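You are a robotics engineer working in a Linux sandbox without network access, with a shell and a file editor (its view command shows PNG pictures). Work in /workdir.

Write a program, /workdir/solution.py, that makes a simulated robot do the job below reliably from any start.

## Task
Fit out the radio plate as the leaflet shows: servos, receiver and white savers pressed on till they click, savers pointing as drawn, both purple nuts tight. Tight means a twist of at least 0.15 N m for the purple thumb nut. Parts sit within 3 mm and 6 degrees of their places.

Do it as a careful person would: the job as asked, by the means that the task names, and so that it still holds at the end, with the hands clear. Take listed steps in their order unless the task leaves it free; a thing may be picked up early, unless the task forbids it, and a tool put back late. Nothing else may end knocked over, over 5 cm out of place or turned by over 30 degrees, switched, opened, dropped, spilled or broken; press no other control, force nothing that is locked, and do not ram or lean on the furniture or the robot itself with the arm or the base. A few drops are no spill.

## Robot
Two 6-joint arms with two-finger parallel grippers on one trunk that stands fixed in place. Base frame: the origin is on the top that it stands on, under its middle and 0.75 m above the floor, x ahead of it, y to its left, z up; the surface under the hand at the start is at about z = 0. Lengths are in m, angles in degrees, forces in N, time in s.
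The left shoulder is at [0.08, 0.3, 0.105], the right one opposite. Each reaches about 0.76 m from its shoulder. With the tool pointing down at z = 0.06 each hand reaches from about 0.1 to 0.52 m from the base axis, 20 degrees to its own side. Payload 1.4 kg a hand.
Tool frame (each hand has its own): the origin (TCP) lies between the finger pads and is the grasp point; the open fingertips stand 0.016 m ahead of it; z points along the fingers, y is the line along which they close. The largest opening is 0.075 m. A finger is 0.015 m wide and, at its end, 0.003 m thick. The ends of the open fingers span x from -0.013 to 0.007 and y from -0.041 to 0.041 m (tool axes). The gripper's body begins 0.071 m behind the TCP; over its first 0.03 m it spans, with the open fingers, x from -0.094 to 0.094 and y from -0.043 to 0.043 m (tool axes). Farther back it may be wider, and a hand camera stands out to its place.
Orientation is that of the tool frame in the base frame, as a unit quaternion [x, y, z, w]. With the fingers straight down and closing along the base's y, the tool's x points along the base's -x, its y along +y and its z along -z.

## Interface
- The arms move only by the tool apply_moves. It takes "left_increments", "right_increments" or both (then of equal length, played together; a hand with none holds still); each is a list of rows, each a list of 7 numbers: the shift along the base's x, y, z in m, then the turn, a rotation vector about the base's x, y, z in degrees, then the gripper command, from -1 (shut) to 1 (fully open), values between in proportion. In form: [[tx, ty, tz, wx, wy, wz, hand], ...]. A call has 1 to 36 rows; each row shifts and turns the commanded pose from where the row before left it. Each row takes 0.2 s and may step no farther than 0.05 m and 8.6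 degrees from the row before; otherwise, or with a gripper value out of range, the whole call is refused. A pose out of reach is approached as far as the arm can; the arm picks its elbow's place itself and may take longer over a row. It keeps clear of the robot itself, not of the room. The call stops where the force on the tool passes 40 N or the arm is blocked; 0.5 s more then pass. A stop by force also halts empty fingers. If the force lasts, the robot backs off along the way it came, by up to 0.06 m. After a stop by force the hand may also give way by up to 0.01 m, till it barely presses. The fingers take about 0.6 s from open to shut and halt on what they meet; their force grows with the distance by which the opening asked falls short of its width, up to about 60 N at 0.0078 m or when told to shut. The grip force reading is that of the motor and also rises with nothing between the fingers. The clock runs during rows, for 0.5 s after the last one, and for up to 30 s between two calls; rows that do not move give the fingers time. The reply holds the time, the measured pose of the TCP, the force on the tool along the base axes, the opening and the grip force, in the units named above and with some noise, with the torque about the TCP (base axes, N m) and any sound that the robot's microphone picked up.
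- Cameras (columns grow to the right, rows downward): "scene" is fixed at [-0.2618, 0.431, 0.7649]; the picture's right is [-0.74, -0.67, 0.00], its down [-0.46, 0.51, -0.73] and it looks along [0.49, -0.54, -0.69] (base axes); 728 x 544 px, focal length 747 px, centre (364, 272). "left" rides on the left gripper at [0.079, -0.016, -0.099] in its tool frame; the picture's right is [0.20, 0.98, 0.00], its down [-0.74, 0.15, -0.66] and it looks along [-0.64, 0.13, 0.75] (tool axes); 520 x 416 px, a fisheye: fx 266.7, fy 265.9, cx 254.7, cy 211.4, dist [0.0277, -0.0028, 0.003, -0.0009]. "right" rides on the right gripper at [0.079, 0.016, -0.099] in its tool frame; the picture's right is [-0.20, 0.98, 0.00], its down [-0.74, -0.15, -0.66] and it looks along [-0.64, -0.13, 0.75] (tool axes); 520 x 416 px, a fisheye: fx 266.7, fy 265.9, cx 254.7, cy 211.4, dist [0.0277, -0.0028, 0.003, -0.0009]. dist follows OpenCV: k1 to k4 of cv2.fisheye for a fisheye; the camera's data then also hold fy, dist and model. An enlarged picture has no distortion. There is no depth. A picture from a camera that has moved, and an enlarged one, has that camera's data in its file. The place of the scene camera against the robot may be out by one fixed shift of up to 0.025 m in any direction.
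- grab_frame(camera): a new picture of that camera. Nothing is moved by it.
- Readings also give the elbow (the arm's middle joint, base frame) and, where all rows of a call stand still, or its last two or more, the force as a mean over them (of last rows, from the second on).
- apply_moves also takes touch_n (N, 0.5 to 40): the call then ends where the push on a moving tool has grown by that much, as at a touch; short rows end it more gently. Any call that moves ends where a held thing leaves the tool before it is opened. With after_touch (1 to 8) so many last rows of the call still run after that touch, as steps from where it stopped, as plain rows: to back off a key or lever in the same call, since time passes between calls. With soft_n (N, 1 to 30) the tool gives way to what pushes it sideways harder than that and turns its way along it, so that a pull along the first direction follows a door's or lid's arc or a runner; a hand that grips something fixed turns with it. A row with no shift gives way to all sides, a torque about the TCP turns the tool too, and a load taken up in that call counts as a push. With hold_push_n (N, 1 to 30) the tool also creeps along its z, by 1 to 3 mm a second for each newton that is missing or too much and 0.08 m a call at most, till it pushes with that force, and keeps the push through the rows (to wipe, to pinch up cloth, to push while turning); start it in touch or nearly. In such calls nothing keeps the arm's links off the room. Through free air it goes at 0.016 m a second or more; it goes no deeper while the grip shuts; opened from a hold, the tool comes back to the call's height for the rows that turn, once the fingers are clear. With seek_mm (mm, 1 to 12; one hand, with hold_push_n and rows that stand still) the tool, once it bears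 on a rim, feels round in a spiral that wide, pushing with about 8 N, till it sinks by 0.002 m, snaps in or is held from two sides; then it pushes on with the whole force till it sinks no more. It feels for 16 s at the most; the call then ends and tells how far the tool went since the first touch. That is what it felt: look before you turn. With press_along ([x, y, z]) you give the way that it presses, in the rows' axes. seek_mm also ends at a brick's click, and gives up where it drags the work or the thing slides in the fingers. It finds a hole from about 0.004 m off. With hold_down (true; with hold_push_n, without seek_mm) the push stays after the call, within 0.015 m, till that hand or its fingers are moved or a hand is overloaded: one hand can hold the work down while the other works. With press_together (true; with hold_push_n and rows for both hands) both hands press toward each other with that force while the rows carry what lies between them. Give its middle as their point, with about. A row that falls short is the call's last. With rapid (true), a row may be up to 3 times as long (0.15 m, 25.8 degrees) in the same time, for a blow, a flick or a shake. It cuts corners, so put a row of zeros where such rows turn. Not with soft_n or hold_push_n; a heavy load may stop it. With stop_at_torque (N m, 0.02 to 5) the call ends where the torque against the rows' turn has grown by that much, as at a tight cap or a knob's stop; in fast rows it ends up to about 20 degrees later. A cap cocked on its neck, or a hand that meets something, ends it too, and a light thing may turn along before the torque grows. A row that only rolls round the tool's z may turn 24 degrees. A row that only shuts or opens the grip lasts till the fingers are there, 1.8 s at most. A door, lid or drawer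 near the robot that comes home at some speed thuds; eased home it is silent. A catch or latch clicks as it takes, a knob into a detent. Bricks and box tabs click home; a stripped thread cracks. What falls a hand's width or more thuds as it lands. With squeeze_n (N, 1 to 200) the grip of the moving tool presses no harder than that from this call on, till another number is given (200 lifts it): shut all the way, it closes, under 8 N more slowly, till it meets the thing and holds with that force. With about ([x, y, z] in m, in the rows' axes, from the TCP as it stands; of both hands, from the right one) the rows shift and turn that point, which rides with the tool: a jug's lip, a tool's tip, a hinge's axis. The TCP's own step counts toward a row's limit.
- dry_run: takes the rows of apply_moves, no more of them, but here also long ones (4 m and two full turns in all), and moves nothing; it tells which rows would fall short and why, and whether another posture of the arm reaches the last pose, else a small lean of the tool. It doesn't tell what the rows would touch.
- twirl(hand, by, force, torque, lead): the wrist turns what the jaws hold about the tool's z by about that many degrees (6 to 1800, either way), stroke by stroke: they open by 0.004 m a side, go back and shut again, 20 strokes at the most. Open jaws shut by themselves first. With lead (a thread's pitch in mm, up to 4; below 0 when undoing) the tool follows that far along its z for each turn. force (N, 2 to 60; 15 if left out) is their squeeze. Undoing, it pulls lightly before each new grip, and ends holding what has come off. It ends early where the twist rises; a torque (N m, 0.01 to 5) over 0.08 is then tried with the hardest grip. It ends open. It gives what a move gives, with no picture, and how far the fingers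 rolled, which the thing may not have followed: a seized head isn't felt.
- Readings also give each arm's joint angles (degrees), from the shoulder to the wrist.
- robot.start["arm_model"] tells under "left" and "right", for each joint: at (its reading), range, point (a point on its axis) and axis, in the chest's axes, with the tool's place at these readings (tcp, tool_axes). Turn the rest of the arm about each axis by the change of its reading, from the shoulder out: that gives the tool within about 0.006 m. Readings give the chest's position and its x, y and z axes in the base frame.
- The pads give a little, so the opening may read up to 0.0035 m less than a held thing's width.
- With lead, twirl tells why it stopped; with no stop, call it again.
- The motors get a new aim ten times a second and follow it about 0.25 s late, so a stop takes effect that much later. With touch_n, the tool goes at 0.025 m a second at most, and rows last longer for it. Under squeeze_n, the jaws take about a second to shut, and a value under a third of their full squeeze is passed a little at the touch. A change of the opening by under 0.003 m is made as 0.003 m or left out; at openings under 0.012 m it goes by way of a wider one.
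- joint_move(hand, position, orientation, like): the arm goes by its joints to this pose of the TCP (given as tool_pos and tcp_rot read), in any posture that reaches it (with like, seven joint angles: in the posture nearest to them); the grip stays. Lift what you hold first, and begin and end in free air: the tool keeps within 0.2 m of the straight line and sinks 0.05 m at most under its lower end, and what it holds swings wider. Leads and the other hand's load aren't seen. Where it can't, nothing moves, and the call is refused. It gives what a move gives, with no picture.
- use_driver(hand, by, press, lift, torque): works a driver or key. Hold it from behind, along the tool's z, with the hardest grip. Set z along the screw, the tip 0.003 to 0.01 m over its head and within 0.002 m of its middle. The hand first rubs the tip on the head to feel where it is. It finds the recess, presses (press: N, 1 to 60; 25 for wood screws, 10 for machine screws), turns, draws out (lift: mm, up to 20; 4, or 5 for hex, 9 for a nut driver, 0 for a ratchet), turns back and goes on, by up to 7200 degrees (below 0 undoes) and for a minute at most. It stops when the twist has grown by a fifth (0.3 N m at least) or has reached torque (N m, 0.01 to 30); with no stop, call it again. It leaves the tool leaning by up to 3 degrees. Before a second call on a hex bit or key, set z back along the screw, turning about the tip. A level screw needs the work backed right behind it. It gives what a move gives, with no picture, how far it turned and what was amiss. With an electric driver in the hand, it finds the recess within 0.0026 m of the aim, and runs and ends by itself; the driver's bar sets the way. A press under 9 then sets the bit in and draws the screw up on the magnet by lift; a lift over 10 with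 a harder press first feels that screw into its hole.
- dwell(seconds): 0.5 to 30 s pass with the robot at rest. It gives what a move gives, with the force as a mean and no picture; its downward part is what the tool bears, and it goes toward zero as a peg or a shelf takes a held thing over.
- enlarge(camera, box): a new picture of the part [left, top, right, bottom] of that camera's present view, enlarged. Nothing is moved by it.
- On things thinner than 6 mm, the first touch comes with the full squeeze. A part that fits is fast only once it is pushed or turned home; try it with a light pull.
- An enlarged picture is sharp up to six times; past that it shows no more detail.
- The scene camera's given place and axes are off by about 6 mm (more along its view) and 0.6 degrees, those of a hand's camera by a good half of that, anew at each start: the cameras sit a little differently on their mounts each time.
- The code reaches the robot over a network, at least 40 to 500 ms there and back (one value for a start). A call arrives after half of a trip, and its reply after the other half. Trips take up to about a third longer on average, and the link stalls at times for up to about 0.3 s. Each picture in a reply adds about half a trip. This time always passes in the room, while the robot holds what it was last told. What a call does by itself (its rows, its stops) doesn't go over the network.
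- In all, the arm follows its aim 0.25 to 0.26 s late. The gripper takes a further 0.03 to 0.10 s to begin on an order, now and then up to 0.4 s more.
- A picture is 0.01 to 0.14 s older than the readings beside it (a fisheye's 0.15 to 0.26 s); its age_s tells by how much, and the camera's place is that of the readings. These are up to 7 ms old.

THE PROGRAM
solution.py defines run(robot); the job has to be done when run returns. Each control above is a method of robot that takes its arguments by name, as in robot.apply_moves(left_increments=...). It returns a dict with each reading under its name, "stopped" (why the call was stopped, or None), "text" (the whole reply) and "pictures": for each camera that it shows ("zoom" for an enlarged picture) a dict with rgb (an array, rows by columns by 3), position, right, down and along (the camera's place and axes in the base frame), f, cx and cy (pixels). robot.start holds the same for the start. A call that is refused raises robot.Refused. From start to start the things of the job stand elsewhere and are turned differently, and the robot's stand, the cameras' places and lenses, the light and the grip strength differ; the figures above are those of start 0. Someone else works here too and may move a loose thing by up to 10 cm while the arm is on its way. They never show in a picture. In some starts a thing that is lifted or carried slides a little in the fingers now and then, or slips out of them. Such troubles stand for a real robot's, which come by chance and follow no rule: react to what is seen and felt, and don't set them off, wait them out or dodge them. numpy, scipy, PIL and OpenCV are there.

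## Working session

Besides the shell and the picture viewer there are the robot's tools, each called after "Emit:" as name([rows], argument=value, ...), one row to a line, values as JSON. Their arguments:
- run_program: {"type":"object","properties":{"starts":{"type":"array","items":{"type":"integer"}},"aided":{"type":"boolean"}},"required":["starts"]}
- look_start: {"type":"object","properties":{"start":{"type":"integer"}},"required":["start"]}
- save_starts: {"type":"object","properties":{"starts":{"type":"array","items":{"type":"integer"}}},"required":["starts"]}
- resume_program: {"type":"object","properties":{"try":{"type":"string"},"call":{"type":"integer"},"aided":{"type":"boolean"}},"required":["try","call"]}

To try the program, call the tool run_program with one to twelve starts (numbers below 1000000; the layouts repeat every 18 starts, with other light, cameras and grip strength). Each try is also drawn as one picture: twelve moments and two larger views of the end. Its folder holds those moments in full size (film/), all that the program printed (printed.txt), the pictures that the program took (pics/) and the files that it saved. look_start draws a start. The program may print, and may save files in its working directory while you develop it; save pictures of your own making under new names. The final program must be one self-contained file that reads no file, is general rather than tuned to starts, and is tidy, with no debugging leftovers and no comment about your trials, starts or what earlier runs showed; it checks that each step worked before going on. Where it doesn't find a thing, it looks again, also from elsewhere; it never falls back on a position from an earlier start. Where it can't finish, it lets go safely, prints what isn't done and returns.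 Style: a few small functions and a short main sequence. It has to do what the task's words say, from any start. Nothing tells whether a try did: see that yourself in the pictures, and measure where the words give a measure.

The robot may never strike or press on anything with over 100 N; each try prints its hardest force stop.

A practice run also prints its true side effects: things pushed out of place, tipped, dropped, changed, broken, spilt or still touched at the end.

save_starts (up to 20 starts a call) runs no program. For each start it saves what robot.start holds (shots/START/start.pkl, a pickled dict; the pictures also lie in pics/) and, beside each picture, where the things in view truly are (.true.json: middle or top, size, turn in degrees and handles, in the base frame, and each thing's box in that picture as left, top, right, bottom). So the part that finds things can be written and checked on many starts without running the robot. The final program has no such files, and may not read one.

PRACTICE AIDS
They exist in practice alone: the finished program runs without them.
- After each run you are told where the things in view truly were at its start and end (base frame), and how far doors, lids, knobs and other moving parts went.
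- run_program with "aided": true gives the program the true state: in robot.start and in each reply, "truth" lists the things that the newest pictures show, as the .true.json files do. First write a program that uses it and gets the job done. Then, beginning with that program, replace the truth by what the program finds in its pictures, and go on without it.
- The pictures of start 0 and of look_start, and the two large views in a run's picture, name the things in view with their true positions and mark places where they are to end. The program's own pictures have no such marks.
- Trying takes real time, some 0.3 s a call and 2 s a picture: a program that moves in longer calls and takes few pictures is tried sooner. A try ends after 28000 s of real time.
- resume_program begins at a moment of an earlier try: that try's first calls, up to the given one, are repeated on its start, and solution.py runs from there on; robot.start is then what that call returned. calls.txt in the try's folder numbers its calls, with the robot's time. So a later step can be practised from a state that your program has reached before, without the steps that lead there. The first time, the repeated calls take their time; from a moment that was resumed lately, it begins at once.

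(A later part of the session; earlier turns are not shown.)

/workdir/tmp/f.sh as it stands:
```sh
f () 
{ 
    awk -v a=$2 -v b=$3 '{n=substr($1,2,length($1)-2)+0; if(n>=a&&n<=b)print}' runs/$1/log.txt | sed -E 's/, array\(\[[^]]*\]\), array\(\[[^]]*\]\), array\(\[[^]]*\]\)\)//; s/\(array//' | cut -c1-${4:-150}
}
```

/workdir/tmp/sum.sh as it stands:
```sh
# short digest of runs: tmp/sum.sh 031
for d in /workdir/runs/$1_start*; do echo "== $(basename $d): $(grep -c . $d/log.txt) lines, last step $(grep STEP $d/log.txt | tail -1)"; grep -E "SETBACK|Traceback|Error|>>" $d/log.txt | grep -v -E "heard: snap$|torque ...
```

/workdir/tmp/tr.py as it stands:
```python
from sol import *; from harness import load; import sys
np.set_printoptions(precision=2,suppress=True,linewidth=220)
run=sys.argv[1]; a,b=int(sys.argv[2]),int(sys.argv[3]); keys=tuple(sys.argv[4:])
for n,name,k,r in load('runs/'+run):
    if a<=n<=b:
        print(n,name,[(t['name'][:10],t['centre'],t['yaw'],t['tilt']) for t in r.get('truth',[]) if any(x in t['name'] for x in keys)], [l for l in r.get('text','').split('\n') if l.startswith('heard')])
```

Emit:
run_program(starts=[224,221,231,247,219,252,253,254,256,258,259,261], aided=true)

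```text
start 224: the program ran to its end; ended at 1820 s after 849 calls; force stops 0; side effects: none; picture: runs/046_start224/film.png
truly, at the start (base frame, m): radio plate middle [0.348, -0.185, 0.045], turned 82.0 degrees; orange battery pack middle [0.164, -0.349, 0.015], turned -145.0 degrees; yellow battery bar middle [0.188, -0.531, 0.004], turned -100.0 degrees; blue servo middle [0.336, -0.376, 0.01], turned 18.0 degrees; white servo saver middle [0.428, -0.325, 0.006], turned 67.0 degrees; red servo middle [0.461, -0.187, 0.01], turned 59.0 degrees; white servo saver middle [0.245, -0.164, 0.006], turned 92.0 degrees; green receiver middle [0.458, -0.572, 0.009], turned 74.0 degrees; purple thumb nut middle [0.364, -0.588, 0.008], turned -172.0 degrees; purple thumb nut middle [0.481, -0.409, 0.008], turned -31.0 degrees; camshaft middle [0.45, 0.27, 0.019], turned -90.0 degrees; engine crankcase middle [0.345, 0.27, 0.07], turned -90.0 degrees; crankshaft middle [0.487, 0.269, 0.025], turned -90.0 degrees; wooden shaft rest middle [0.47, 0.27, 0.015], turned -90.0 degrees; intake trumpet middle [0.405, 0.125, 0.021], turned -90.0 degrees; brass thumb nut middle [0.47, 0.11, 0.008], turned -90.0 degrees
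truly, at the end (base frame, m): radio plate middle [0.348, -0.185, 0.045], turned 82.0 degrees; orange battery pack middle [0.357, -0.12, 0.057], turned -98.0 degrees; yellow battery bar middle [0.357, -0.12, 0.076], turned -99.0 degrees; blue servo middle [0.337, -0.258, 0.038], turned 82.0 degrees; white servo saver middle [0.362, -0.217, 0.062], turned 82.0 degrees; red servo middle [0.343, -0.215, 0.038], turned 82.0 degrees; white servo saver middle [0.355, -0.261, 0.062], turned 82.0 degrees; green receiver middle [0.35, -0.171, 0.052], turned 82.0 degrees; purple thumb nut middle [0.392, -0.125, 0.087], turned -118.0 degrees; purple thumb nut middle [0.322, -0.115, 0.087], turned -21.0 degrees; camshaft middle [0.45, 0.27, 0.019], turned -90.0 degrees; engine crankcase middle [0.345, 0.27, 0.07], turned -90.0 degrees; crankshaft middle [0.487, 0.269, 0.025], turned -90.0 degrees; wooden shaft rest middle [0.47, 0.27, 0.015], turned -90.0 degrees; intake trumpet middle [0.405, 0.125, 0.021], turned -90.0 degrees; cam cover middle [0.47, 0.48, 0.012], turned -90.0 degrees
Setback with the steering servo: it does not lie as it did.
Setback with the speed servo: it does not lie as it did.
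Setback with the receiver: it does not go in.
The radio plate is fitted out.

start 221: the program ran to its end; ended at 2021 s after 778 calls; force stops 0; side effects: none; picture: runs/046_start221/film.png
truly, at the start (base frame, m): radio plate middle [0.36, -0.178, 0.045], turned -7.0 degrees; orange battery pack middle [0.259, 0.005, 0.015], turned 75.0 degrees; yellow battery bar middle [0.269, -0.325, 0.004], turned -80.0 degrees; blue servo middle [0.155, -0.254, 0.01], turned 55.0 degrees; white servo saver middle [0.508, 0.143, 0.006], turned -149.0 degrees; red servo middle [0.164, 0.027, 0.01], turned -117.0 degrees; white servo saver middle [0.269, 0.067, 0.006], turned -15.0 degrees; green receiver middle [0.412, 0.06, 0.009], turned 144.0 degrees; purple thumb nut middle [0.357, -0.321, 0.008], turned 139.0 degrees; purple thumb nut middle [0.381, -0.079, 0.008], turned -14.0 degrees; intake trumpet middle [0.355, 0.271, 0.021], turned -90.0 degrees; intake trumpet middle [0.359, 0.323, 0.021], turned -90.0 degrees; brass thumb nut middle [0.42, 0.295, 0.008], turned -90.0 degrees; intake trumpet middle [0.359, 0.219, 0.021], turned -90.0 degrees; brass thumb nut middle [0.42, 0.36, 0.008], turned -90.0 degrees; intake trumpet middle [0.355, 0.375, 0.021], turned -90.0 degrees
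truly, at the end (base frame, m): radio plate middle [0.36, -0.177, 0.045], turned -8.0 degrees; orange battery pack middle [0.426, -0.186, 0.057], turned -8.0 degrees; yellow battery bar middle [0.425, -0.186, 0.076], turned 172.0 degrees; blue servo middle [0.287, -0.167, 0.038], turned -8.0 degrees; white servo saver middle [0.328, -0.191, 0.062], turned -7.0 degrees; red servo middle [0.33, -0.173, 0.038], turned -8.0 degrees; white servo saver middle [0.284, -0.186, 0.062], turned -8.0 degrees; green receiver middle [0.374, -0.179, 0.052], turned -8.0 degrees; purple thumb nut middle [0.421, -0.221, 0.087], turned -154.0 degrees; purple thumb nut middle [0.43, -0.151, 0.087], turned 41.0 degrees; intake trumpet middle [0.355, 0.271, 0.021], turned -90.0 degrees; intake trumpet middle [0.359, 0.323, 0.021], turned -90.0 degrees; cylinder head middle [0.274, 0.3, 0.017], turned -90.0 degrees; intake trumpet middle [0.359, 0.219, 0.021], turned -90.0 degrees; intake trumpet middle [0.355, 0.375, 0.021], turned -90.0 degrees; brass thumb nut middle [0.42, 0.295, 0.008], turned -90.0 degrees
Setback with the steering servo: a move was cut short.
Setback with the steering servo: a move was cut short.
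Setback with the steering servo: a move was cut short.
Setback with the steering servo: a move was cut short.
The radio plate is fitted out.

start 231: the program ran to its end; ended at 1484 s after 680 calls; force stops 0; side effects: none; picture: runs/046_start231/film.png
truly, at the start (base frame, m): radio plate middle [0.334, -0.134, 0.045], turned -90.0 degrees; orange battery pack middle [0.142, -0.228, 0.015], turned 155.0 degrees; yellow battery bar middle [0.229, -0.369, 0.004], turned -103.0 degrees; blue servo middle [0.431, 0.076, 0.01], turned 29.0 degrees; white servo saver middle [0.421, -0.271, 0.006], turned 35.0 degrees; red servo middle [0.228, -0.184, 0.01], turned -81.0 degrees; white servo saver middle [0.494, -0.18, 0.006], turned 170.0 degrees; green receiver middle [0.176, 0.001, 0.009], turned 4.0 degrees; purple thumb nut middle [0.436, -0.003, 0.008], turned -59.0 degrees; purple thumb nut middle [0.402, -0.345, 0.008], turned -117.0 degrees; intake trumpet middle [0.409, 0.273, 0.021], turned -90.0 degrees; intake trumpet middle [0.405, 0.325, 0.021], turned -90.0 degrees; intake trumpet middle [0.405, 0.221, 0.021], turned -90.0 degrees; brass thumb nut middle [0.47, 0.31, 0.008], turned -90.0 degrees; cylinder head middle [0.324, 0.25, 0.017], turned -90.0 degrees; brass thumb nut middle [0.47, 0.245, 0.008], turned -90.0 degrees
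truly, at the end (base frame, m): radio plate middle [0.334, -0.134, 0.045], turned -91.0 degrees; orange battery pack middle [0.333, -0.2, 0.057], turned -91.0 degrees; yellow battery bar middle [0.333, -0.2, 0.076], turned -91.0 degrees; blue servo middle [0.335, -0.06, 0.038], turned -91.0 degrees; white servo saver middle [0.316, -0.104, 0.062], turned -90.0 degrees; red servo middle [0.334, -0.104, 0.038], turned -91.0 degrees; white servo saver middle [0.317, -0.06, 0.062], turned -91.0 degrees; green receiver middle [0.334, -0.148, 0.052], turned -91.0 degrees; purple thumb nut middle [0.369, -0.2, 0.087], turned 80.0 degrees; purple thumb nut middle [0.299, -0.2, 0.087], turned -27.0 degrees; intake trumpet middle [0.409, 0.273, 0.021], turned -90.0 degrees; intake trumpet middle [0.405, 0.325, 0.021], turned -90.0 degrees; intake trumpet middle [0.405, 0.221, 0.021], turned -90.0 degrees; brass thumb nut middle [0.47, 0.31, 0.008], turned -90.0 degrees; cylinder head middle [0.324, 0.25, 0.017], turned -90.0 degrees; brass thumb nut middle [0.47, 0.245, 0.008], turned -90.0 degrees
The radio plate is fitted out.

start 247: the program ran to its end; ended at 1534 s after 718 calls; force stops 0; side effects: none; picture: runs/046_start247/film.png
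truly, at the start (base frame, m): radio plate middle [0.183, -0.081, 0.045], turned -175.0 degrees; orange battery pack middle [0.412, -0.244, 0.015], turned -64.0 degrees; yellow battery bar middle [0.437, -0.307, 0.004], turned -102.0 degrees; blue servo middle [0.494, -0.035, 0.01], turned -65.0 degrees; white servo saver middle [0.282, -0.266, 0.006], turned -49.0 degrees; red servo middle [0.379, 0.055, 0.01], turned -75.0 degrees; white servo saver middle [0.345, -0.059, 0.006], turned 172.0 degrees; green receiver middle [0.472, -0.182, 0.009], turned 110.0 degrees; purple thumb nut middle [0.497, -0.254, 0.008], turned 112.0 degrees; purple thumb nut middle [0.347, -0.175, 0.008], turned -1.0 degrees; intake trumpet middle [0.409, 0.273, 0.021], turned -90.0 degrees; intake trumpet middle [0.405, 0.325, 0.021], turned -90.0 degrees; intake trumpet middle [0.405, 0.221, 0.021], turned -90.0 degrees; brass thumb nut middle [0.47, 0.31, 0.008], turned -90.0 degrees; cylinder head middle [0.324, 0.25, 0.017], turned -90.0 degrees; brass thumb nut middle [0.47, 0.245, 0.008], turned -90.0 degrees
truly, at the end (base frame, m): radio plate middle [0.182, -0.082, 0.045], turned -174.0 degrees; orange battery pack middle [0.117, -0.089, 0.057], turned 6.0 degrees; yellow battery bar middle [0.117, -0.089, 0.076], turned 6.0 degrees; blue servo middle [0.256, -0.075, 0.038], turned -174.0 degrees; white servo saver middle [0.254, -0.057, 0.062], turned -175.0 degrees; red servo middle [0.212, -0.079, 0.038], turned -175.0 degrees; white servo saver middle [0.211, -0.061, 0.062], turned -175.0 degrees; green receiver middle [0.168, -0.083, 0.052], turned -174.0 degrees; purple thumb nut middle [0.113, -0.054, 0.087], turned 80.0 degrees; purple thumb nut middle [0.12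, -0.123, 0.087], turned 27.0 degrees; intake trumpet middle [0.409, 0.273, 0.021], turned -90.0 degrees; intake trumpet middle [0.405, 0.325, 0.021], turned -90.0 degrees; intake trumpet middle [0.405, 0.221, 0.021], turned -90.0 degrees; brass thumb nut middle [0.47, 0.31, 0.008], turned -90.0 degrees; cylinder head middle [0.324, 0.25, 0.017], turned -90.0 degrees; brass thumb nut middle [0.47, 0.245, 0.008], turned -90.0 degrees
The radio plate is fitted out.

start 219: the program ran to its end; ended at 1603 s after 655 calls; force stops 0; side effects: none; picture: runs/046_start219/film.png
truly, at the start (base frame, m): radio plate middle [0.255, -0.189, 0.045], turned -111.0 degrees; orange battery pack middle [0.307, 0.003, 0.015], turned -93.0 degrees; yellow battery bar middle [0.285, -0.35, 0.004], turned -63.0 degrees; blue servo middle [0.417, -0.019, 0.01], turned 112.0 degrees; white servo saver middle [0.408, -0.158, 0.006], turned -132.0 degrees; red servo middle [0.111, 0.03, 0.01], turned -134.0 degrees; white servo saver middle [0.428, 0.047, 0.006], turned 0.0 degrees; green receiver middle [0.482, -0.001, 0.009], turned -126.0 degrees; purple thumb nut middle [0.425, -0.296, 0.008], turned 162.0 degrees; purple thumb nut middle [0.209, -0.366, 0.008], turned 155.0 degrees; intake trumpet middle [0.409, 0.273, 0.021], turned -90.0 degrees; intake trumpet middle [0.405, 0.325, 0.021], turned -90.0 degrees; intake trumpet middle [0.405, 0.221, 0.021], turned -90.0 degrees; brass thumb nut middle [0.47, 0.31, 0.008], turned -90.0 degrees; cylinder head middle [0.324, 0.25, 0.017], turned -90.0 degrees; brass thumb nut middle [0.47, 0.245, 0.008], turned -90.0 degrees
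truly, at the end (base frame, m): radio plate middle [0.255, -0.19, 0.045], turned -111.0 degrees; orange battery pack middle [0.231, -0.251, 0.057], turned -111.0 degrees; yellow battery bar middle [0.231, -0.251, 0.076], turned -111.0 degrees; blue servo middle [0.281, -0.121, 0.038], turned -111.0 degrees; white servo saver middle [0.248, -0.155, 0.062], turned -111.0 degrees; red servo middle [0.265, -0.162, 0.038], turned -111.0 degrees; white servo saver middle [0.264, -0.114, 0.062], turned -111.0 degrees; green receiver middle [0.25, -0.203, 0.052], turned -111.0 degrees; purple thumb nut middle [0.264, -0.264, 0.087], turned -93.0 degrees; purple thumb nut middle [0.198, -0.239, 0.087], turned -80.0 degrees; intake trumpet middle [0.409, 0.273, 0.021], turned -90.0 degrees; intake trumpet middle [0.405, 0.325, 0.021], turned -90.0 degrees; intake trumpet middle [0.405, 0.221, 0.021], turned -90.0 degrees; brass thumb nut middle [0.47, 0.31, 0.008], turned -90.0 degrees; cylinder head middle [0.324, 0.25, 0.017], turned -90.0 degrees; brass thumb nut middle [0.47, 0.245, 0.008], turned -90.0 degrees
Setback with the second nut: it does not lie as it did.
The radio plate is fitted out.

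start 252: the program ran to its end; ended at 1538 s after 687 calls; force stops 0; side effects: none; picture: runs/046_start252/film.png
truly, at the start (base frame, m): radio plate middle [0.155, -0.12, 0.045], turned -65.0 degrees; orange battery pack middle [0.278, -0.219, 0.015], turned -4.0 degrees; yellow battery bar middle [0.352, -0.147, 0.004], turned -64.0 degrees; blue servo middle [0.379, 0.07, 0.01], turned -31.0 degrees; white servo saver middle [0.065, 0.061, 0.006], turned -52.0 degrees; red servo middle [0.166, 0.069, 0.01], turned 44.0 degrees; white servo saver middle [0.328, -0.083, 0.006], turned 131.0 degrees; green receiver middle [0.277, -0.029, 0.009], turned -9.0 degrees; purple thumb nut middle [0.332, -0.217, 0.008], turned -94.0 degrees; purple thumb nut middle [0.368, -0.332, 0.008], turned 101.0 degrees; intake trumpet middle [0.355, 0.271, 0.021], turned -90.0 degrees; intake trumpet middle [0.359, 0.323, 0.021], turned -90.0 degrees; brass thumb nut middle [0.42, 0.295, 0.008], turned -90.0 degrees; intake trumpet middle [0.359, 0.219, 0.021], turned -90.0 degrees; brass thumb nut middle [0.42, 0.36, 0.008], turned -90.0 degrees; intake trumpet middle [0.355, 0.375, 0.021], turned -90.0 degrees
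truly, at the end (base frame, m): radio plate middle [0.155, -0.12, 0.045], turned -65.0 degrees; orange battery pack middle [0.182, -0.18, 0.057], turned -65.0 degrees; yellow battery bar middle [0.182, -0.18, 0.076], turned -65.0 degrees; blue servo middle [0.123, -0.053, 0.038], turned -65.0 degrees; white servo saver middle [0.125, -0.101, 0.062], turned -65.0 degrees; red servo middle [0.142, -0.093, 0.038], turned -65.0 degrees; white servo saver middle [0.107, -0.061, 0.062], turned -65.0 degrees; green receiver middle [0.161, -0.133, 0.052], turned -66.0 degrees; purple thumb nut middle [0.214, -0.165, 0.087], turned -40.0 degrees; purple thumb nut middle [0.151, -0.195, 0.087], turned 159.0 degrees; intake trumpet middle [0.355, 0.271, 0.021], turned -90.0 degrees; intake trumpet middle [0.359, 0.323, 0.021], turned -90.0 degrees; brass thumb nut middle [0.42, 0.295, 0.008], turned -90.0 degrees; intake trumpet middle [0.359, 0.219, 0.021], turned -90.0 degrees; brass thumb nut middle [0.42, 0.36, 0.008], turned -90.0 degrees; intake trumpet middle [0.355, 0.375, 0.021], turned -90.0 degrees
Setback with the speed servo: it does not lie as it did.
Setback with the speed servo: it is not in the fingers as it should be.
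The radio plate is fitted out.

start 253: the program ran to its end; ended at 2406 s after 1078 calls; force stops 0; side effects: none; picture: runs/046_start253/film.png
truly, at the start (base frame, m): radio plate middle [0.186, 0.058, 0.045], turned -145.0 degrees; orange battery pack middle [0.305, -0.206, 0.015], turned -9.0 degrees; yellow battery bar middle [0.274, -0.328, 0.004], turned -87.0 degrees; blue servo middle [0.272, -0.114, 0.01], turned 117.0 degrees; white servo saver middle [0.215, -0.12, 0.006], turned 1.0 degrees; red servo middle [0.19, -0.215, 0.01], turned 64.0 degrees; white servo saver middle [0.335, -0.097, 0.006], turned -81.0 degrees; green receiver middle [0.367, 0.068, 0.009], turned 122.0 degrees; purple thumb nut middle [0.401, -0.142, 0.008], turned 30.0 degrees; purple thumb nut middle [0.397, -0.221, 0.008], turned 172.0 degrees; intake trumpet middle [0.355, 0.271, 0.021], turned -90.0 degrees; intake trumpet middle [0.359, 0.323, 0.021], turned -90.0 degrees; brass thumb nut middle [0.42, 0.295, 0.008], turned -90.0 degrees; intake trumpet middle [0.359, 0.219, 0.021], turned -90.0 degrees; brass thumb nut middle [0.42, 0.36, 0.008], turned -90.0 degrees; intake trumpet middle [0.355, 0.375, 0.021], turned -90.0 degrees
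truly, at the end (base frame, m): radio plate middle [0.183, 0.058, 0.045], turned -145.0 degrees; orange battery pack middle [0.13, 0.02, 0.057], turned -145.0 degrees; yellow battery bar middle [0.13, 0.02, 0.076], turned 35.0 degrees; blue servo middle [0.243, 0.101, 0.038], turned -145.0 degrees; white servo saver middle [0.197, 0.09, 0.062], turned -145.0 degrees; red servo middle [0.208, 0.075, 0.038], turned -145.0 degrees; white servo saver middle [0.233, 0.115, 0.062], turned -144.0 degrees; green receiver middle [0.172, 0.05, 0.052], turned -145.0 degrees; purple thumb nut middle [0.149, -0.009, 0.087], turned -151.0 degrees; purple thumb nut middle [0.109, 0.048, 0.087], turned 126.0 degrees; cylinder head middle [0.274, 0.3, 0.017], turned -90.0 degrees; intake trumpet middle [0.355, 0.271, 0.021], turned -90.0 degrees; intake trumpet middle [0.359, 0.323, 0.021], turned -90.0 degrees; intake trumpet middle [0.359, 0.219, 0.021], turned -90.0 degrees; intake trumpet middle [0.355, 0.375, 0.021], turned -90.0 degrees; brass thumb nut middle [0.42, 0.295, 0.008], turned -90.0 degrees
Setback with the battery: the plate is not where it was.
Setback with the battery: it does not go in.
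Setback with the battery: it is not in the fingers as it should be.
Setback with the steering saver: something is in the way.
The radio plate is fitted out.

start 254: the program ran to its end; ended at 1592 s after 692 calls; force stops 0; side effects: none; picture: runs/046_start254/film.png
truly, at the start (base frame, m): radio plate middle [0.182, -0.162, 0.045], turned -76.0 degrees; orange battery pack middle [0.378, -0.229, 0.015], turned -73.0 degrees; yellow battery bar middle [0.241, -0.343, 0.004], turned -85.0 degrees; blue servo middle [0.311, -0.136, 0.01], turned -110.0 degrees; white servo saver middle [0.385, -0.089, 0.006], turned -155.0 degrees; red servo middle [0.211, 0.065, 0.01], turned -171.0 degrees; white servo saver middle [0.079, 0.107, 0.006], turned -26.0 degrees; green receiver middle [0.384, -0.156, 0.009], turned 124.0 degrees; purple thumb nut middle [0.37, -0.017, 0.008], turned 63.0 degrees; purple thumb nut middle [0.358, -0.295, 0.008], turned -151.0 degrees; brass thumb nut middle [0.37, 0.31, 0.008], turned -90.0 degrees; brass thumb nut middle [0.37, 0.245, 0.008], turned -90.0 degrees; intake trumpet middle [0.309, 0.273, 0.021], turned -90.0 degrees; intake trumpet middle [0.305, 0.325, 0.021], turned -90.0 degrees; intake trumpet middle [0.305, 0.221, 0.021], turned -90.0 degrees; intake trumpet middle [0.309, 0.169, 0.021], turned -90.0 degrees
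truly, at the end (base frame, m): radio plate middle [0.183, -0.163, 0.045], turned -75.0 degrees; orange battery pack middle [0.2, -0.226, 0.057], turned -75.0 degrees; yellow battery bar middle [0.201, -0.226, 0.076], turned -75.0 degrees; blue servo middle [0.164, -0.091, 0.038], turned -75.0 degrees; white servo saver middle [0.146, -0.096, 0.062], turned -75.0 degrees; red servo middle [0.175, -0.134, 0.038], turned -76.0 degrees; white servo saver middle [0.158, -0.138, 0.062], turned -74.0 degrees; green receiver middle [0.187, -0.176, 0.052], turned -75.0 degrees; purple thumb nut middle [0.234, -0.217, 0.087], turned -155.0 degrees; purple thumb nut middle [0.167, -0.235, 0.087], turned -159.0 degrees; brass thumb nut middle [0.37, 0.31, 0.008], turned -90.0 degrees; brass thumb nut middle [0.37, 0.245, 0.008], turned -90.0 degrees; intake trumpet middle [0.309, 0.273, 0.021], turned -90.0 degrees; intake trumpet middle [0.305, 0.325, 0.021], turned -90.0 degrees; intake trumpet middle [0.305, 0.221, 0.021], turned -90.0 degrees; intake trumpet middle [0.309, 0.169, 0.021], turned -90.0 degrees
Setback with the steering saver: something is in the way.
Setback with the steering saver: something is in the way.
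The radio plate is fitted out.

start 256: the program ran to its end; ended at 1876 s after 878 calls; force stops 0; side effects: none; picture: runs/046_start256/film.png
truly, at the start (base frame, m): radio plate middle [0.209, -0.138, 0.045], turned 1.0 degrees; orange battery pack middle [0.409, -0.134, 0.015], turned 153.0 degrees; yellow battery bar middle [0.224, -0.33, 0.004], turned -97.0 degrees; blue servo middle [0.11, -0.006, 0.01], turned -34.0 degrees; white servo saver middle [0.444, 0.062, 0.006], turned 45.0 degrees; red servo middle [0.556, 0.098, 0.01], turned 126.0 degrees; white servo saver middle [0.342, -0.001, 0.006], turned 134.0 degrees; green receiver middle [0.351, -0.261, 0.009], turned -67.0 degrees; purple thumb nut middle [0.466, -0.113, 0.008], turned -86.0 degrees; purple thumb nut middle [0.368, -0.195, 0.008], turned 74.0 degrees; intake trumpet middle [0.409, 0.273, 0.021], turned -90.0 degrees; intake trumpet middle [0.405, 0.325, 0.021], turned -90.0 degrees; intake trumpet middle [0.405, 0.221, 0.021], turned -90.0 degrees; brass thumb nut middle [0.47, 0.31, 0.008], turned -90.0 degrees; cylinder head middle [0.324, 0.25, 0.017], turned -90.0 degrees; brass thumb nut middle [0.47, 0.245, 0.008], turned -90.0 degrees
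truly, at the end (base frame, m): radio plate middle [0.209, -0.138, 0.045], turned 1.0 degrees; orange battery pack middle [0.276, -0.138, 0.057], turned -179.0 degrees; yellow battery bar middle [0.275, -0.138, 0.076], turned 1.0 degrees; blue servo middle [0.135, -0.139, 0.038], turned 1.0 degrees; white servo saver middle [0.179, -0.157, 0.062], turned 1.0 degrees; red servo middle [0.179, -0.139, 0.038], turned 0.0 degrees; white servo saver middle [0.135, -0.158, 0.062], turned 1.0 degrees; green receiver middle [0.223, -0.138, 0.052], turned 1.0 degrees; purple thumb nut middle [0.276, -0.172, 0.087], turned -120.0 degrees; purple thumb nut middle [0.275, -0.102, 0.087], turned 161.0 degrees; cylinder head middle [0.324, 0.25, 0.017], turned -90.0 degrees; intake trumpet middle [0.405, 0.325, 0.021], turned -90.0 degrees; intake trumpet middle [0.409, 0.273, 0.021], turned -90.0 degrees; intake trumpet middle [0.405, 0.221, 0.021], turned -90.0 degrees; intake trumpet middle [0.409, 0.169, 0.021], turned -90.0 degrees; brass thumb nut middle [0.47, 0.31, 0.008], turned -90.0 degrees
Setback with the speed servo: it does not lie as it did.
Setback with the receiver: something is in the way.
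The radio plate is fitted out.

start 258: the program ran to its end; ended at 1855 s after 770 calls; force stops 0; side effects: none; picture: runs/046_start258/film.png
truly, at the start (base frame, m): radio plate middle [0.227, -0.108, 0.045], turned -96.0 degrees; orange battery pack middle [0.421, -0.133, 0.015], turned 96.0 degrees; yellow battery bar middle [0.396, -0.286, 0.004], turned -129.0 degrees; blue servo middle [0.096, 0.069, 0.01], turned 58.0 degrees; white servo saver middle [0.299, 0.053, 0.006], turned 53.0 degrees; red servo middle [0.207, 0.074, 0.01], turned 45.0 degrees; white servo saver middle [0.366, 0.126, 0.006], turned -132.0 degrees; green receiver middle [0.155, 0.212, 0.009], turned -147.0 degrees; purple thumb nut middle [0.456, 0.092, 0.008], turned 74.0 degrees; purple thumb nut middle [0.41, 0.034, 0.008], turned 87.0 degrees; intake trumpet middle [0.355, 0.271, 0.021], turned -90.0 degrees; intake trumpet middle [0.359, 0.323, 0.021], turned -90.0 degrees; brass thumb nut middle [0.42, 0.295, 0.008], turned -90.0 degrees; intake trumpet middle [0.359, 0.219, 0.021], turned -90.0 degrees; brass thumb nut middle [0.42, 0.36, 0.008], turned -90.0 degrees; intake trumpet middle [0.355, 0.375, 0.021], turned -90.0 degrees
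truly, at the end (base frame, m): radio plate middle [0.228, -0.108, 0.045], turned -96.0 degrees; orange battery pack middle [0.22, -0.173, 0.057], turned 84.0 degrees; yellow battery bar middle [0.22, -0.173, 0.076], turned -97.0 degrees; blue servo middle [0.236, -0.035, 0.038], turned -97.0 degrees; white servo saver middle [0.213, -0.076, 0.062], turned -96.0 degrees; red servo middle [0.231, -0.078, 0.038], turned -97.0 degrees; white servo saver middle [0.218, -0.032, 0.062], turned -97.0 degrees; green receiver middle [0.226, -0.122, 0.052], turned -96.0 degrees; purple thumb nut middle [0.255, -0.178, 0.087], turned 178.0 degrees; purple thumb nut middle [0.185, -0.17, 0.087], turned -116.0 degrees; intake trumpet middle [0.359, 0.323, 0.021], turned -90.0 degrees; cylinder head middle [0.274, 0.3, 0.017], turned -90.0 degrees; intake trumpet middle [0.355, 0.375, 0.021], turned -90.0 degrees; brass thumb nut middle [0.42, 0.295, 0.008], turned -90.0 degrees; brass thumb nut middle [0.42, 0.36, 0.008], turned -90.0 degrees; engine crankcase middle [0.295, 0.52, 0.07], turned -90.0 degrees
The radio plate is fitted out.

start 259: the program ran to its end; ended at 1556 s after 731 calls; force stops 0; side effects: none; picture: runs/046_start259/film.png
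truly, at the start (base frame, m): radio plate middle [0.25, -0.103, 0.045], turned -140.0 degrees; orange battery pack middle [0.373, -0.255, 0.015], turned -46.0 degrees; yellow battery bar middle [0.201, -0.351, 0.004], turned -103.0 degrees; blue servo middle [0.453, -0.249, 0.01], turned 63.0 degrees; white servo saver middle [0.39, -0.089, 0.006], turned -15.0 degrees; red servo middle [0.37, 0.071, 0.01], turned -157.0 degrees; white servo saver middle [0.305, 0.069, 0.006], turned -76.0 degrees; green receiver middle [0.464, -0.072, 0.009], turned 169.0 degrees; purple thumb nut middle [0.232, -0.284, 0.008], turned -56.0 degrees; purple thumb nut middle [0.432, 0.002, 0.008], turned -25.0 degrees; intake trumpet middle [0.409, 0.273, 0.021], turned -90.0 degrees; intake trumpet middle [0.405, 0.325, 0.021], turned -90.0 degrees; intake trumpet middle [0.405, 0.221, 0.021], turned -90.0 degrees; brass thumb nut middle [0.47, 0.31, 0.008], turned -90.0 degrees; cylinder head middle [0.324, 0.25, 0.017], turned -90.0 degrees; brass thumb nut middle [0.47, 0.245, 0.008], turned -90.0 degrees
truly, at the end (base frame, m): radio plate middle [0.25, -0.103, 0.045], turned -140.0 degrees; orange battery pack middle [0.2, -0.146, 0.057], turned 40.0 degrees; yellow battery bar middle [0.2, -0.145, 0.076], turned -140.0 degrees; blue servo middle [0.307, -0.056, 0.038], turned -140.0 degrees; white servo saver middle [0.261, -0.07, 0.062], turned -141.0 degrees; red servo middle [0.273, -0.084, 0.038], turned -140.0 degrees; white servo saver middle [0.295, -0.042, 0.062], turned -140.0 degrees; green receiver middle [0.24, -0.112, 0.052], turned -140.0 degrees; purple thumb nut middle [0.177, -0.119, 0.087], turned 71.0 degrees; purple thumb nut middle [0.222, -0.173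, 0.087], turned 19.0 degrees; intake trumpet middle [0.409, 0.273, 0.021], turned -90.0 degrees; intake trumpet middle [0.405, 0.325, 0.021], turned -90.0 degrees; intake trumpet middle [0.405, 0.221, 0.021], turned -90.0 degrees; brass thumb nut middle [0.47, 0.31, 0.008], turned -90.0 degrees; cylinder head middle [0.324, 0.25, 0.017], turned -90.0 degrees; brass thumb nut middle [0.47, 0.245, 0.008], turned -90.0 degrees
Setback with the steering servo: it does not lie as it did.
The radio plate is fitted out.

start 261: the program ran to its end; ended at 1349 s after 651 calls; force stops 0; side effects: none; picture: runs/046_start261/film.png
truly, at the start (base frame, m): radio plate middle [0.321, -0.248, 0.045], turned 177.0 degrees; orange battery pack middle [0.468, -0.401, 0.015], turned -6.0 degrees; yellow battery bar middle [0.364, -0.362, 0.004], turned -114.0 degrees; blue servo middle [0.092, -0.091, 0.01], turned -25.0 degrees; white servo saver middle [0.498, -0.144, 0.006], turned -166.0 degrees; red servo middle [0.504, 0.067, 0.01], turned 0.0 degrees; white servo saver middle [0.414, -0.041, 0.006], turned 81.0 degrees; green receiver middle [0.427, -0.127, 0.009], turned -101.0 degrees; purple thumb nut middle [0.503, -0.274, 0.008], turned -144.0 degrees; purple thumb nut middle [0.397, -0.473, 0.008], turned 168.0 degrees; intake trumpet middle [0.405, 0.225, 0.021], turned -90.0 degrees; camshaft middle [0.45, 0.37, 0.019], turned -90.0 degrees; engine crankcase middle [0.345, 0.37, 0.07], turned -90.0 degrees; crankshaft middle [0.487, 0.369, 0.025], turned -90.0 degrees; brass thumb nut middle [0.47, 0.21, 0.008], turned -90.0 degrees; intake trumpet middle [0.409, 0.173, 0.021], turned -90.0 degrees
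truly, at the end (base frame, m): radio plate middle [0.32, -0.248, 0.045], turned 176.0 degrees; orange battery pack middle [0.254, -0.244, 0.057], turned 177.0 degrees; yellow battery bar middle [0.254, -0.244, 0.076], turned -4.0 degrees; blue servo middle [0.394, -0.253, 0.038], turned 177.0 degrees; white servo saver middle [0.351, -0.232, 0.062], turned 176.0 degrees; red servo middle [0.35, -0.25, 0.038], turned 177.0 degrees; white servo saver middle [0.395, -0.234, 0.062], turned 176.0 degrees; green receiver middle [0.306, -0.247, 0.052], turned 176.0 degrees; purple thumb nut middle [0.252, -0.279, 0.087], turned -165.0 degrees; purple thumb nut middle [0.257, -0.209, 0.087], turned -147.0 degrees; intake trumpet middle [0.405, 0.225, 0.021], turned -90.0 degrees; camshaft middle [0.45, 0.37, 0.019], turned -90.0 degrees; engine crankcase middle [0.345, 0.37, 0.07], turned -90.0 degrees; crankshaft middle [0.487, 0.369, 0.025], turned -90.0 degrees; brass thumb nut middle [0.47, 0.21, 0.008], turned -90.0 degrees; intake trumpet middle [0.409, 0.173, 0.021], turned -90.0 degrees
Setback with the steering servo: a move was cut short.
The radio plate is fitted out.
```

```bash
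cd /workdir; . tmp/f.sh; bash tmp/sum.sh 046 130 14; grep -h "too deep" runs/046*/log.txt | awk '{printf "%d\n", ($4>0?$4+0.5:$4-0.5)}' | sort -n | uniq -c | tr '\n' ';'; echo; grep -h "\] lower" runs/046*/log.txt | awk '{printf "%d\n", ($3>0?$3+0.5:$3-0.5)}' | sort -n | uniq -c | tr '\n' ';'
```

```text
== 046_start219: 394 lines, last step [623] STEP 11 t 1537.2
[292] SETBACK it does not lie as it did
== 046_start221: 468 lines, last step [722] STEP 11 t 1875.8
[71]   >>  left hand out of reach, approached as far as the arm can: row 24 (row 24: the arm would meet the other arm; short by 0.
[72] SETBACK a move was cut short
[76]   >>  left hand out of reach, approached as far as the arm can: row 4 (row 4: the arm would meet the other arm; short by 0.00
[80]   >>  left hand out of reach, approached as far as the arm can: row 19 (row 19: the arm would meet the other arm; short by 0.
[81] SETBACK a move was cut short
[85]   >>  left hand out of reach, approached as far as the arm can: row 2 (row 2: the arm would meet the other arm; short by 0.00
[89]   >>  left hand out of reach, approached as far as the arm can: row 19 (row 19: the arm would meet the other arm; short by 0.
[90] SETBACK a move was cut short
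[94]   >>  left hand out of reach, approached as far as the arm can: row 3 (row 3: the arm would meet the other arm; short by 0.00
[108] SETBACK a move was cut short
== 046_start224: 541 lines, last step [823] STEP 11 t 1768.8
[43] SETBACK it does not lie as it did
[111] SETBACK it does not lie as it did
[330] SETBACK it does not go in
== 046_start231: 429 lines, last step [647] STEP 11 t 1413.8
== 046_start247: 426 lines, last step [687] STEP 11 t 1480.5
== 046_start252: 420 lines, last step [656] STEP 11 t 1472.1
[101] SETBACK it does not lie as it did
[132]   >>  stopped in row 7 (right hand): the held thing left the tool
[134] SETBACK it is not in the fingers as it should be
== 046_start253: 621 lines, last step [1045] STEP 11 t 2331.5
[239] SETBACK the plate is not where it was
[427] SETBACK it does not go in
[445]   >>  stopped in row 8 (right hand): the held thing left the tool
[447] SETBACK it is not in the fingers as it should be
[1009] SETBACK something is in the way
== 046_start254: 432 lines, last step [655] STEP 11 t 1519.1
[613] SETBACK something is in the way
[624] SETBACK something is in the way
== 046_start256: 501 lines, last step [828] STEP 11 t 1751.7
[143] SETBACK it does not lie as it did
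[364] SETBACK something is in the way
== 046_start258: 443 lines, last step [733] STEP 11 t 1765.8
== 046_start259: 430 lines, last step [702] STEP 11 t 1504.1
[68] SETBACK it does not lie as it did
== 046_start261: 415 lines, last step [620] STEP 11 t 1296.2
[75]   >>  stopped in row 9 (right hand): the held thing left the tool
[76] SETBACK a move was cut short
      1 -12;      1 -6;      1 -5;      4 -3;     17 -2;     34 -1;     47 0;     37 1;     13 2;      3 3;      1 4;      1 6;
      1 -10;      1 -9;      1 -8;      4 -5;      3 -4;      4 -3;     15 -2;     33 -1;     66 0;     41 1;      7 2;      4 3;      4 4;      1 6;
```

```bash
cd /workdir && . tmp/f.sh; f 046_start224 200 365 150 | grep -v -E "see_plate|see_held" | head -75; ./py tmp/tr.py 046_start224 225 330 green | awk 'NR%6==1' | cut -c1-120
```

```text
[202] too deep 1.7
[205] OFF green re [-0.4  1.9 57.9 -0.5 -0.2  0.2] F [-4.4, -1.3, -3.2] de 0.0
[211] OFF green re [-2.7  0.2  8.   0.  -0.2 -0.2] F [0.0, -0.9, 2.2] de 0.0
[214] OFF green re [ 2.  -0.1  9.5  0.5 -0.  -0.1] F [0.5, 0.0, 2.5] de 0.0
[217] OFF green re [-0.1  0.4  8.4 -0.3 -0.   0. ] F [1.6, -0.1, 2.1] de 0.0
[220] OFF green re [-0.2  0.5  6.1 -0.6  0.4  0.1] F [1.8, 1.5, 9.1] de 0.0
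[224] OFF green re [ 0.2  0.4  8.3  0.   0.4 -0.1] F [1.2, -0.2, 1.7] de 0.0
[227] OFF green re [ 0.7 -0.1  5.9 -0.3  0.6  0. ] F [2.8, 1.7, 9.3] de 0.0
[231] OFF green re [ 0.  -0.1  8.5  0.3 -0.1  0.3] F [-0.1, -0.3, 1.6] de 0.0
[234] OFF green re [ 0.4 -0.5  5.9 -0.2  0.3  0.3] F [0.9, 0.7, 7.7] de 0.0
[239] OFF green re [-0.2 -0.7  8.2 -0.2 -0.4 -0.2] F [0.5, -1.0, 1.6] de 0.0
[242] OFF green re [-0.8  0.3  6.1 -0.3  0.3  0. ] F [0.9, 0.4, 6.8] de 0.0
[246] OFF green re [0.8 0.2 8.8 0.3 0.4 0. ] F [0.2, -0.3, 1.3] de 0.0
[249] OFF green re [ 0.6  0.9  5.9 -0.2  0.5  0.3] F [0.8, 1.7, 8.6] de 0.0
[254] OFF green re [ 0.   1.1  8.2  0.2 -0.3  0. ] F [0.5, -0.2, 1.6] de 0.0
[257] OFF green re [-0.1  1.3  6.1 -0.1 -0.  -0. ] F [1.6, 1.5, 8.0] de 0.0
[261] OFF green re [-2.9  0.1  7.8  0.   0.4 -0.1] F [0.8, -0.8, 1.8] de 0.0
[265] OFF green re [1.2 0.3 8.8 0.4 0.3 0.3] F [0.4, -0.5, 2.1] de 0.0
[270] OFF green re [-0.5 -0.4  9.3 -0.2 -0.4 -0.1] F [0.7, -0.6, 1.5] de 0.0
[273] OFF green re [-0.4 -0.3  6.1 -0.4 -0.   0.1] F [2.2, 1.3, 7.8] de 0.0
[277] OFF green re [ 0.4 -1.6  8.7 -0.4 -0.2 -0. ] F [1.2, -0.8, 2.1] de 0.0
[280] OFF green re [-0.3 -0.6  8.5  0.1  0.1 -0.1] F [0.2, -1.2, 1.3] de 0.0
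[283] OFF green re [ 0.1 -0.9  6.  -0.3  0.6 -0.1] F [1.6, 1.6, 7.1] de 0.0
[287] OFF green re [ 1.1  0.2  8.1  0.7  0.4 -0.1] F [0.5, -0.8, 1.2] de 0.0
[290] OFF green re [ 2.6 -0.6  5.1 -0.2 -0.1  0. ] F [0.4, 0.3, 6.9] de 0.0
[294] OFF green re [ 0.9  1.5  9.2  0.4  0.9 -0. ] F [0.4, -0.5, 1.1] de 0.0
[297] OFF green re [ 1.9  0.6  5.5  0.2  0.7 -0. ] F [1.3, 0.3, 6.0] de 0.0
[302] OFF green re [-0.2  0.8  9.4 -0.3 -0.3 -0.2] F [1.5, -0.5, 2.0] de 0.0
[305] OFF green re [-0.1  1.6  6.3 -0.3 -0.1 -0.2] F [2.1, 0.9, 10.0] de 0.0
[310] OFF green re [-0.9  0.4  8.   0.  -0.3  0.2] F [0.6, -0.6, 0.6] de 0.0
[313] OFF green re [-0.8  0.3  6.1 -0.3 -0.1  0.1] F [1.5, 1.6, 8.6] de 0.0
[317] OFF green re [-0.2 -1.6  8.8 -0.4  0.1  0. ] F [1.0, -0.7, 2.6] de 0.0
[320] OFF green re [ 0.3 -1.8  6.3 -0.8  0.4  0.1] F [1.4, 1.9, 8.3] de 0.0
[326] OFF green re [ 0.3 -0.8  7.9  0.5 -0.2 -0. ] F [-0.8, -0.3, 1.0] de 0.0
[329] OFF green re [ 0.6 -1.1  6.2  0.1 -0.1 -0.1] F [0.1, 0.7, 6.7] de 0.0
[330] SETBACK it does not go in
[342] PLAN green receiver right 12 [0. 0.] None
[344] loose green receiver 0.87 0.87 [ 0.   0.  -0.1 -0.  -0.  -0. ]
[344] see_loose score 0.87/246 [ 341.1 -397.     9.1] 1.3s
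[346] lower -0.6013811993205616
[349] too deep -1.3
[352] OFF green re [-2.8  0.3 58.3 -0.1 -0.  -0. ] F [3.7, -0.3, 0.9] de 0.0
[356] OFF green re [-0.8  0.3 10.1  0.1  0.3 -0.1] F [0.7, -1.5, 1.1] de 0.0
[361] OFF green re [-0.1  0.3 10.3  0.   0.1 -0.1] F [0.2, -0.5, 0.6] de 0.0
[364] OFF green re [ 0.   0.1  2.  -0.5  0.7 -0.1] F [0.8, -2.3, 4.6] de 0.0
225 apply_moves [('green rece', [0.35, -0.174, 0.057], 82.0, 1)] []
231 enlarge [('green rece', [0.35, -0.174, 0.06], 82.0, 0)] []
237 apply_moves [('green rece', [0.35, -0.175, 0.06], 82.0, 0)] []
243 apply_moves [('green rece', [0.35, -0.175, 0.061], 82.0, 1)] []
249 enlarge [('green rece', [0.349, -0.174, 0.057], 82.0, 1)] []
255 apply_moves [('green rece', [0.348, -0.174, 0.057], 82.0, 0)] []
261 enlarge [('green rece', [0.349, -0.175, 0.059], 82.0, 1)] []
267 apply_moves [('green rece', [0.35, -0.174, 0.061], 82.0, 0)] []
273 enlarge [('green rece', [0.35, -0.175, 0.058], 82.0, 0)] []
279 enlarge [('green rece', [0.35, -0.175, 0.06], 82.0, 1)] []
285 apply_moves [('green rece', [0.35, -0.173, 0.059], 82.0, 1)] []
291 apply_moves [('green rece', [0.353, -0.17, 0.063], 82.0, 0)] []
297 enlarge [('green rece', [0.349, -0.172, 0.057], 82.0, 1)] []
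303 apply_moves [('green rece', [0.348, -0.174, 0.058], 82.0, 0)] []
309 enlarge [('green rece', [0.349, -0.175, 0.059], 82.0, 0)] []
315 apply_moves [('green rece', [0.351, -0.175, 0.06], 82.0, 0)] []
321 apply_moves [('green rece', [0.354, -0.172, 0.062], 82.0, 1)] []
327 apply_moves [('green rece', [0.351, -0.174, 0.058], 82.0, 0)] []
```

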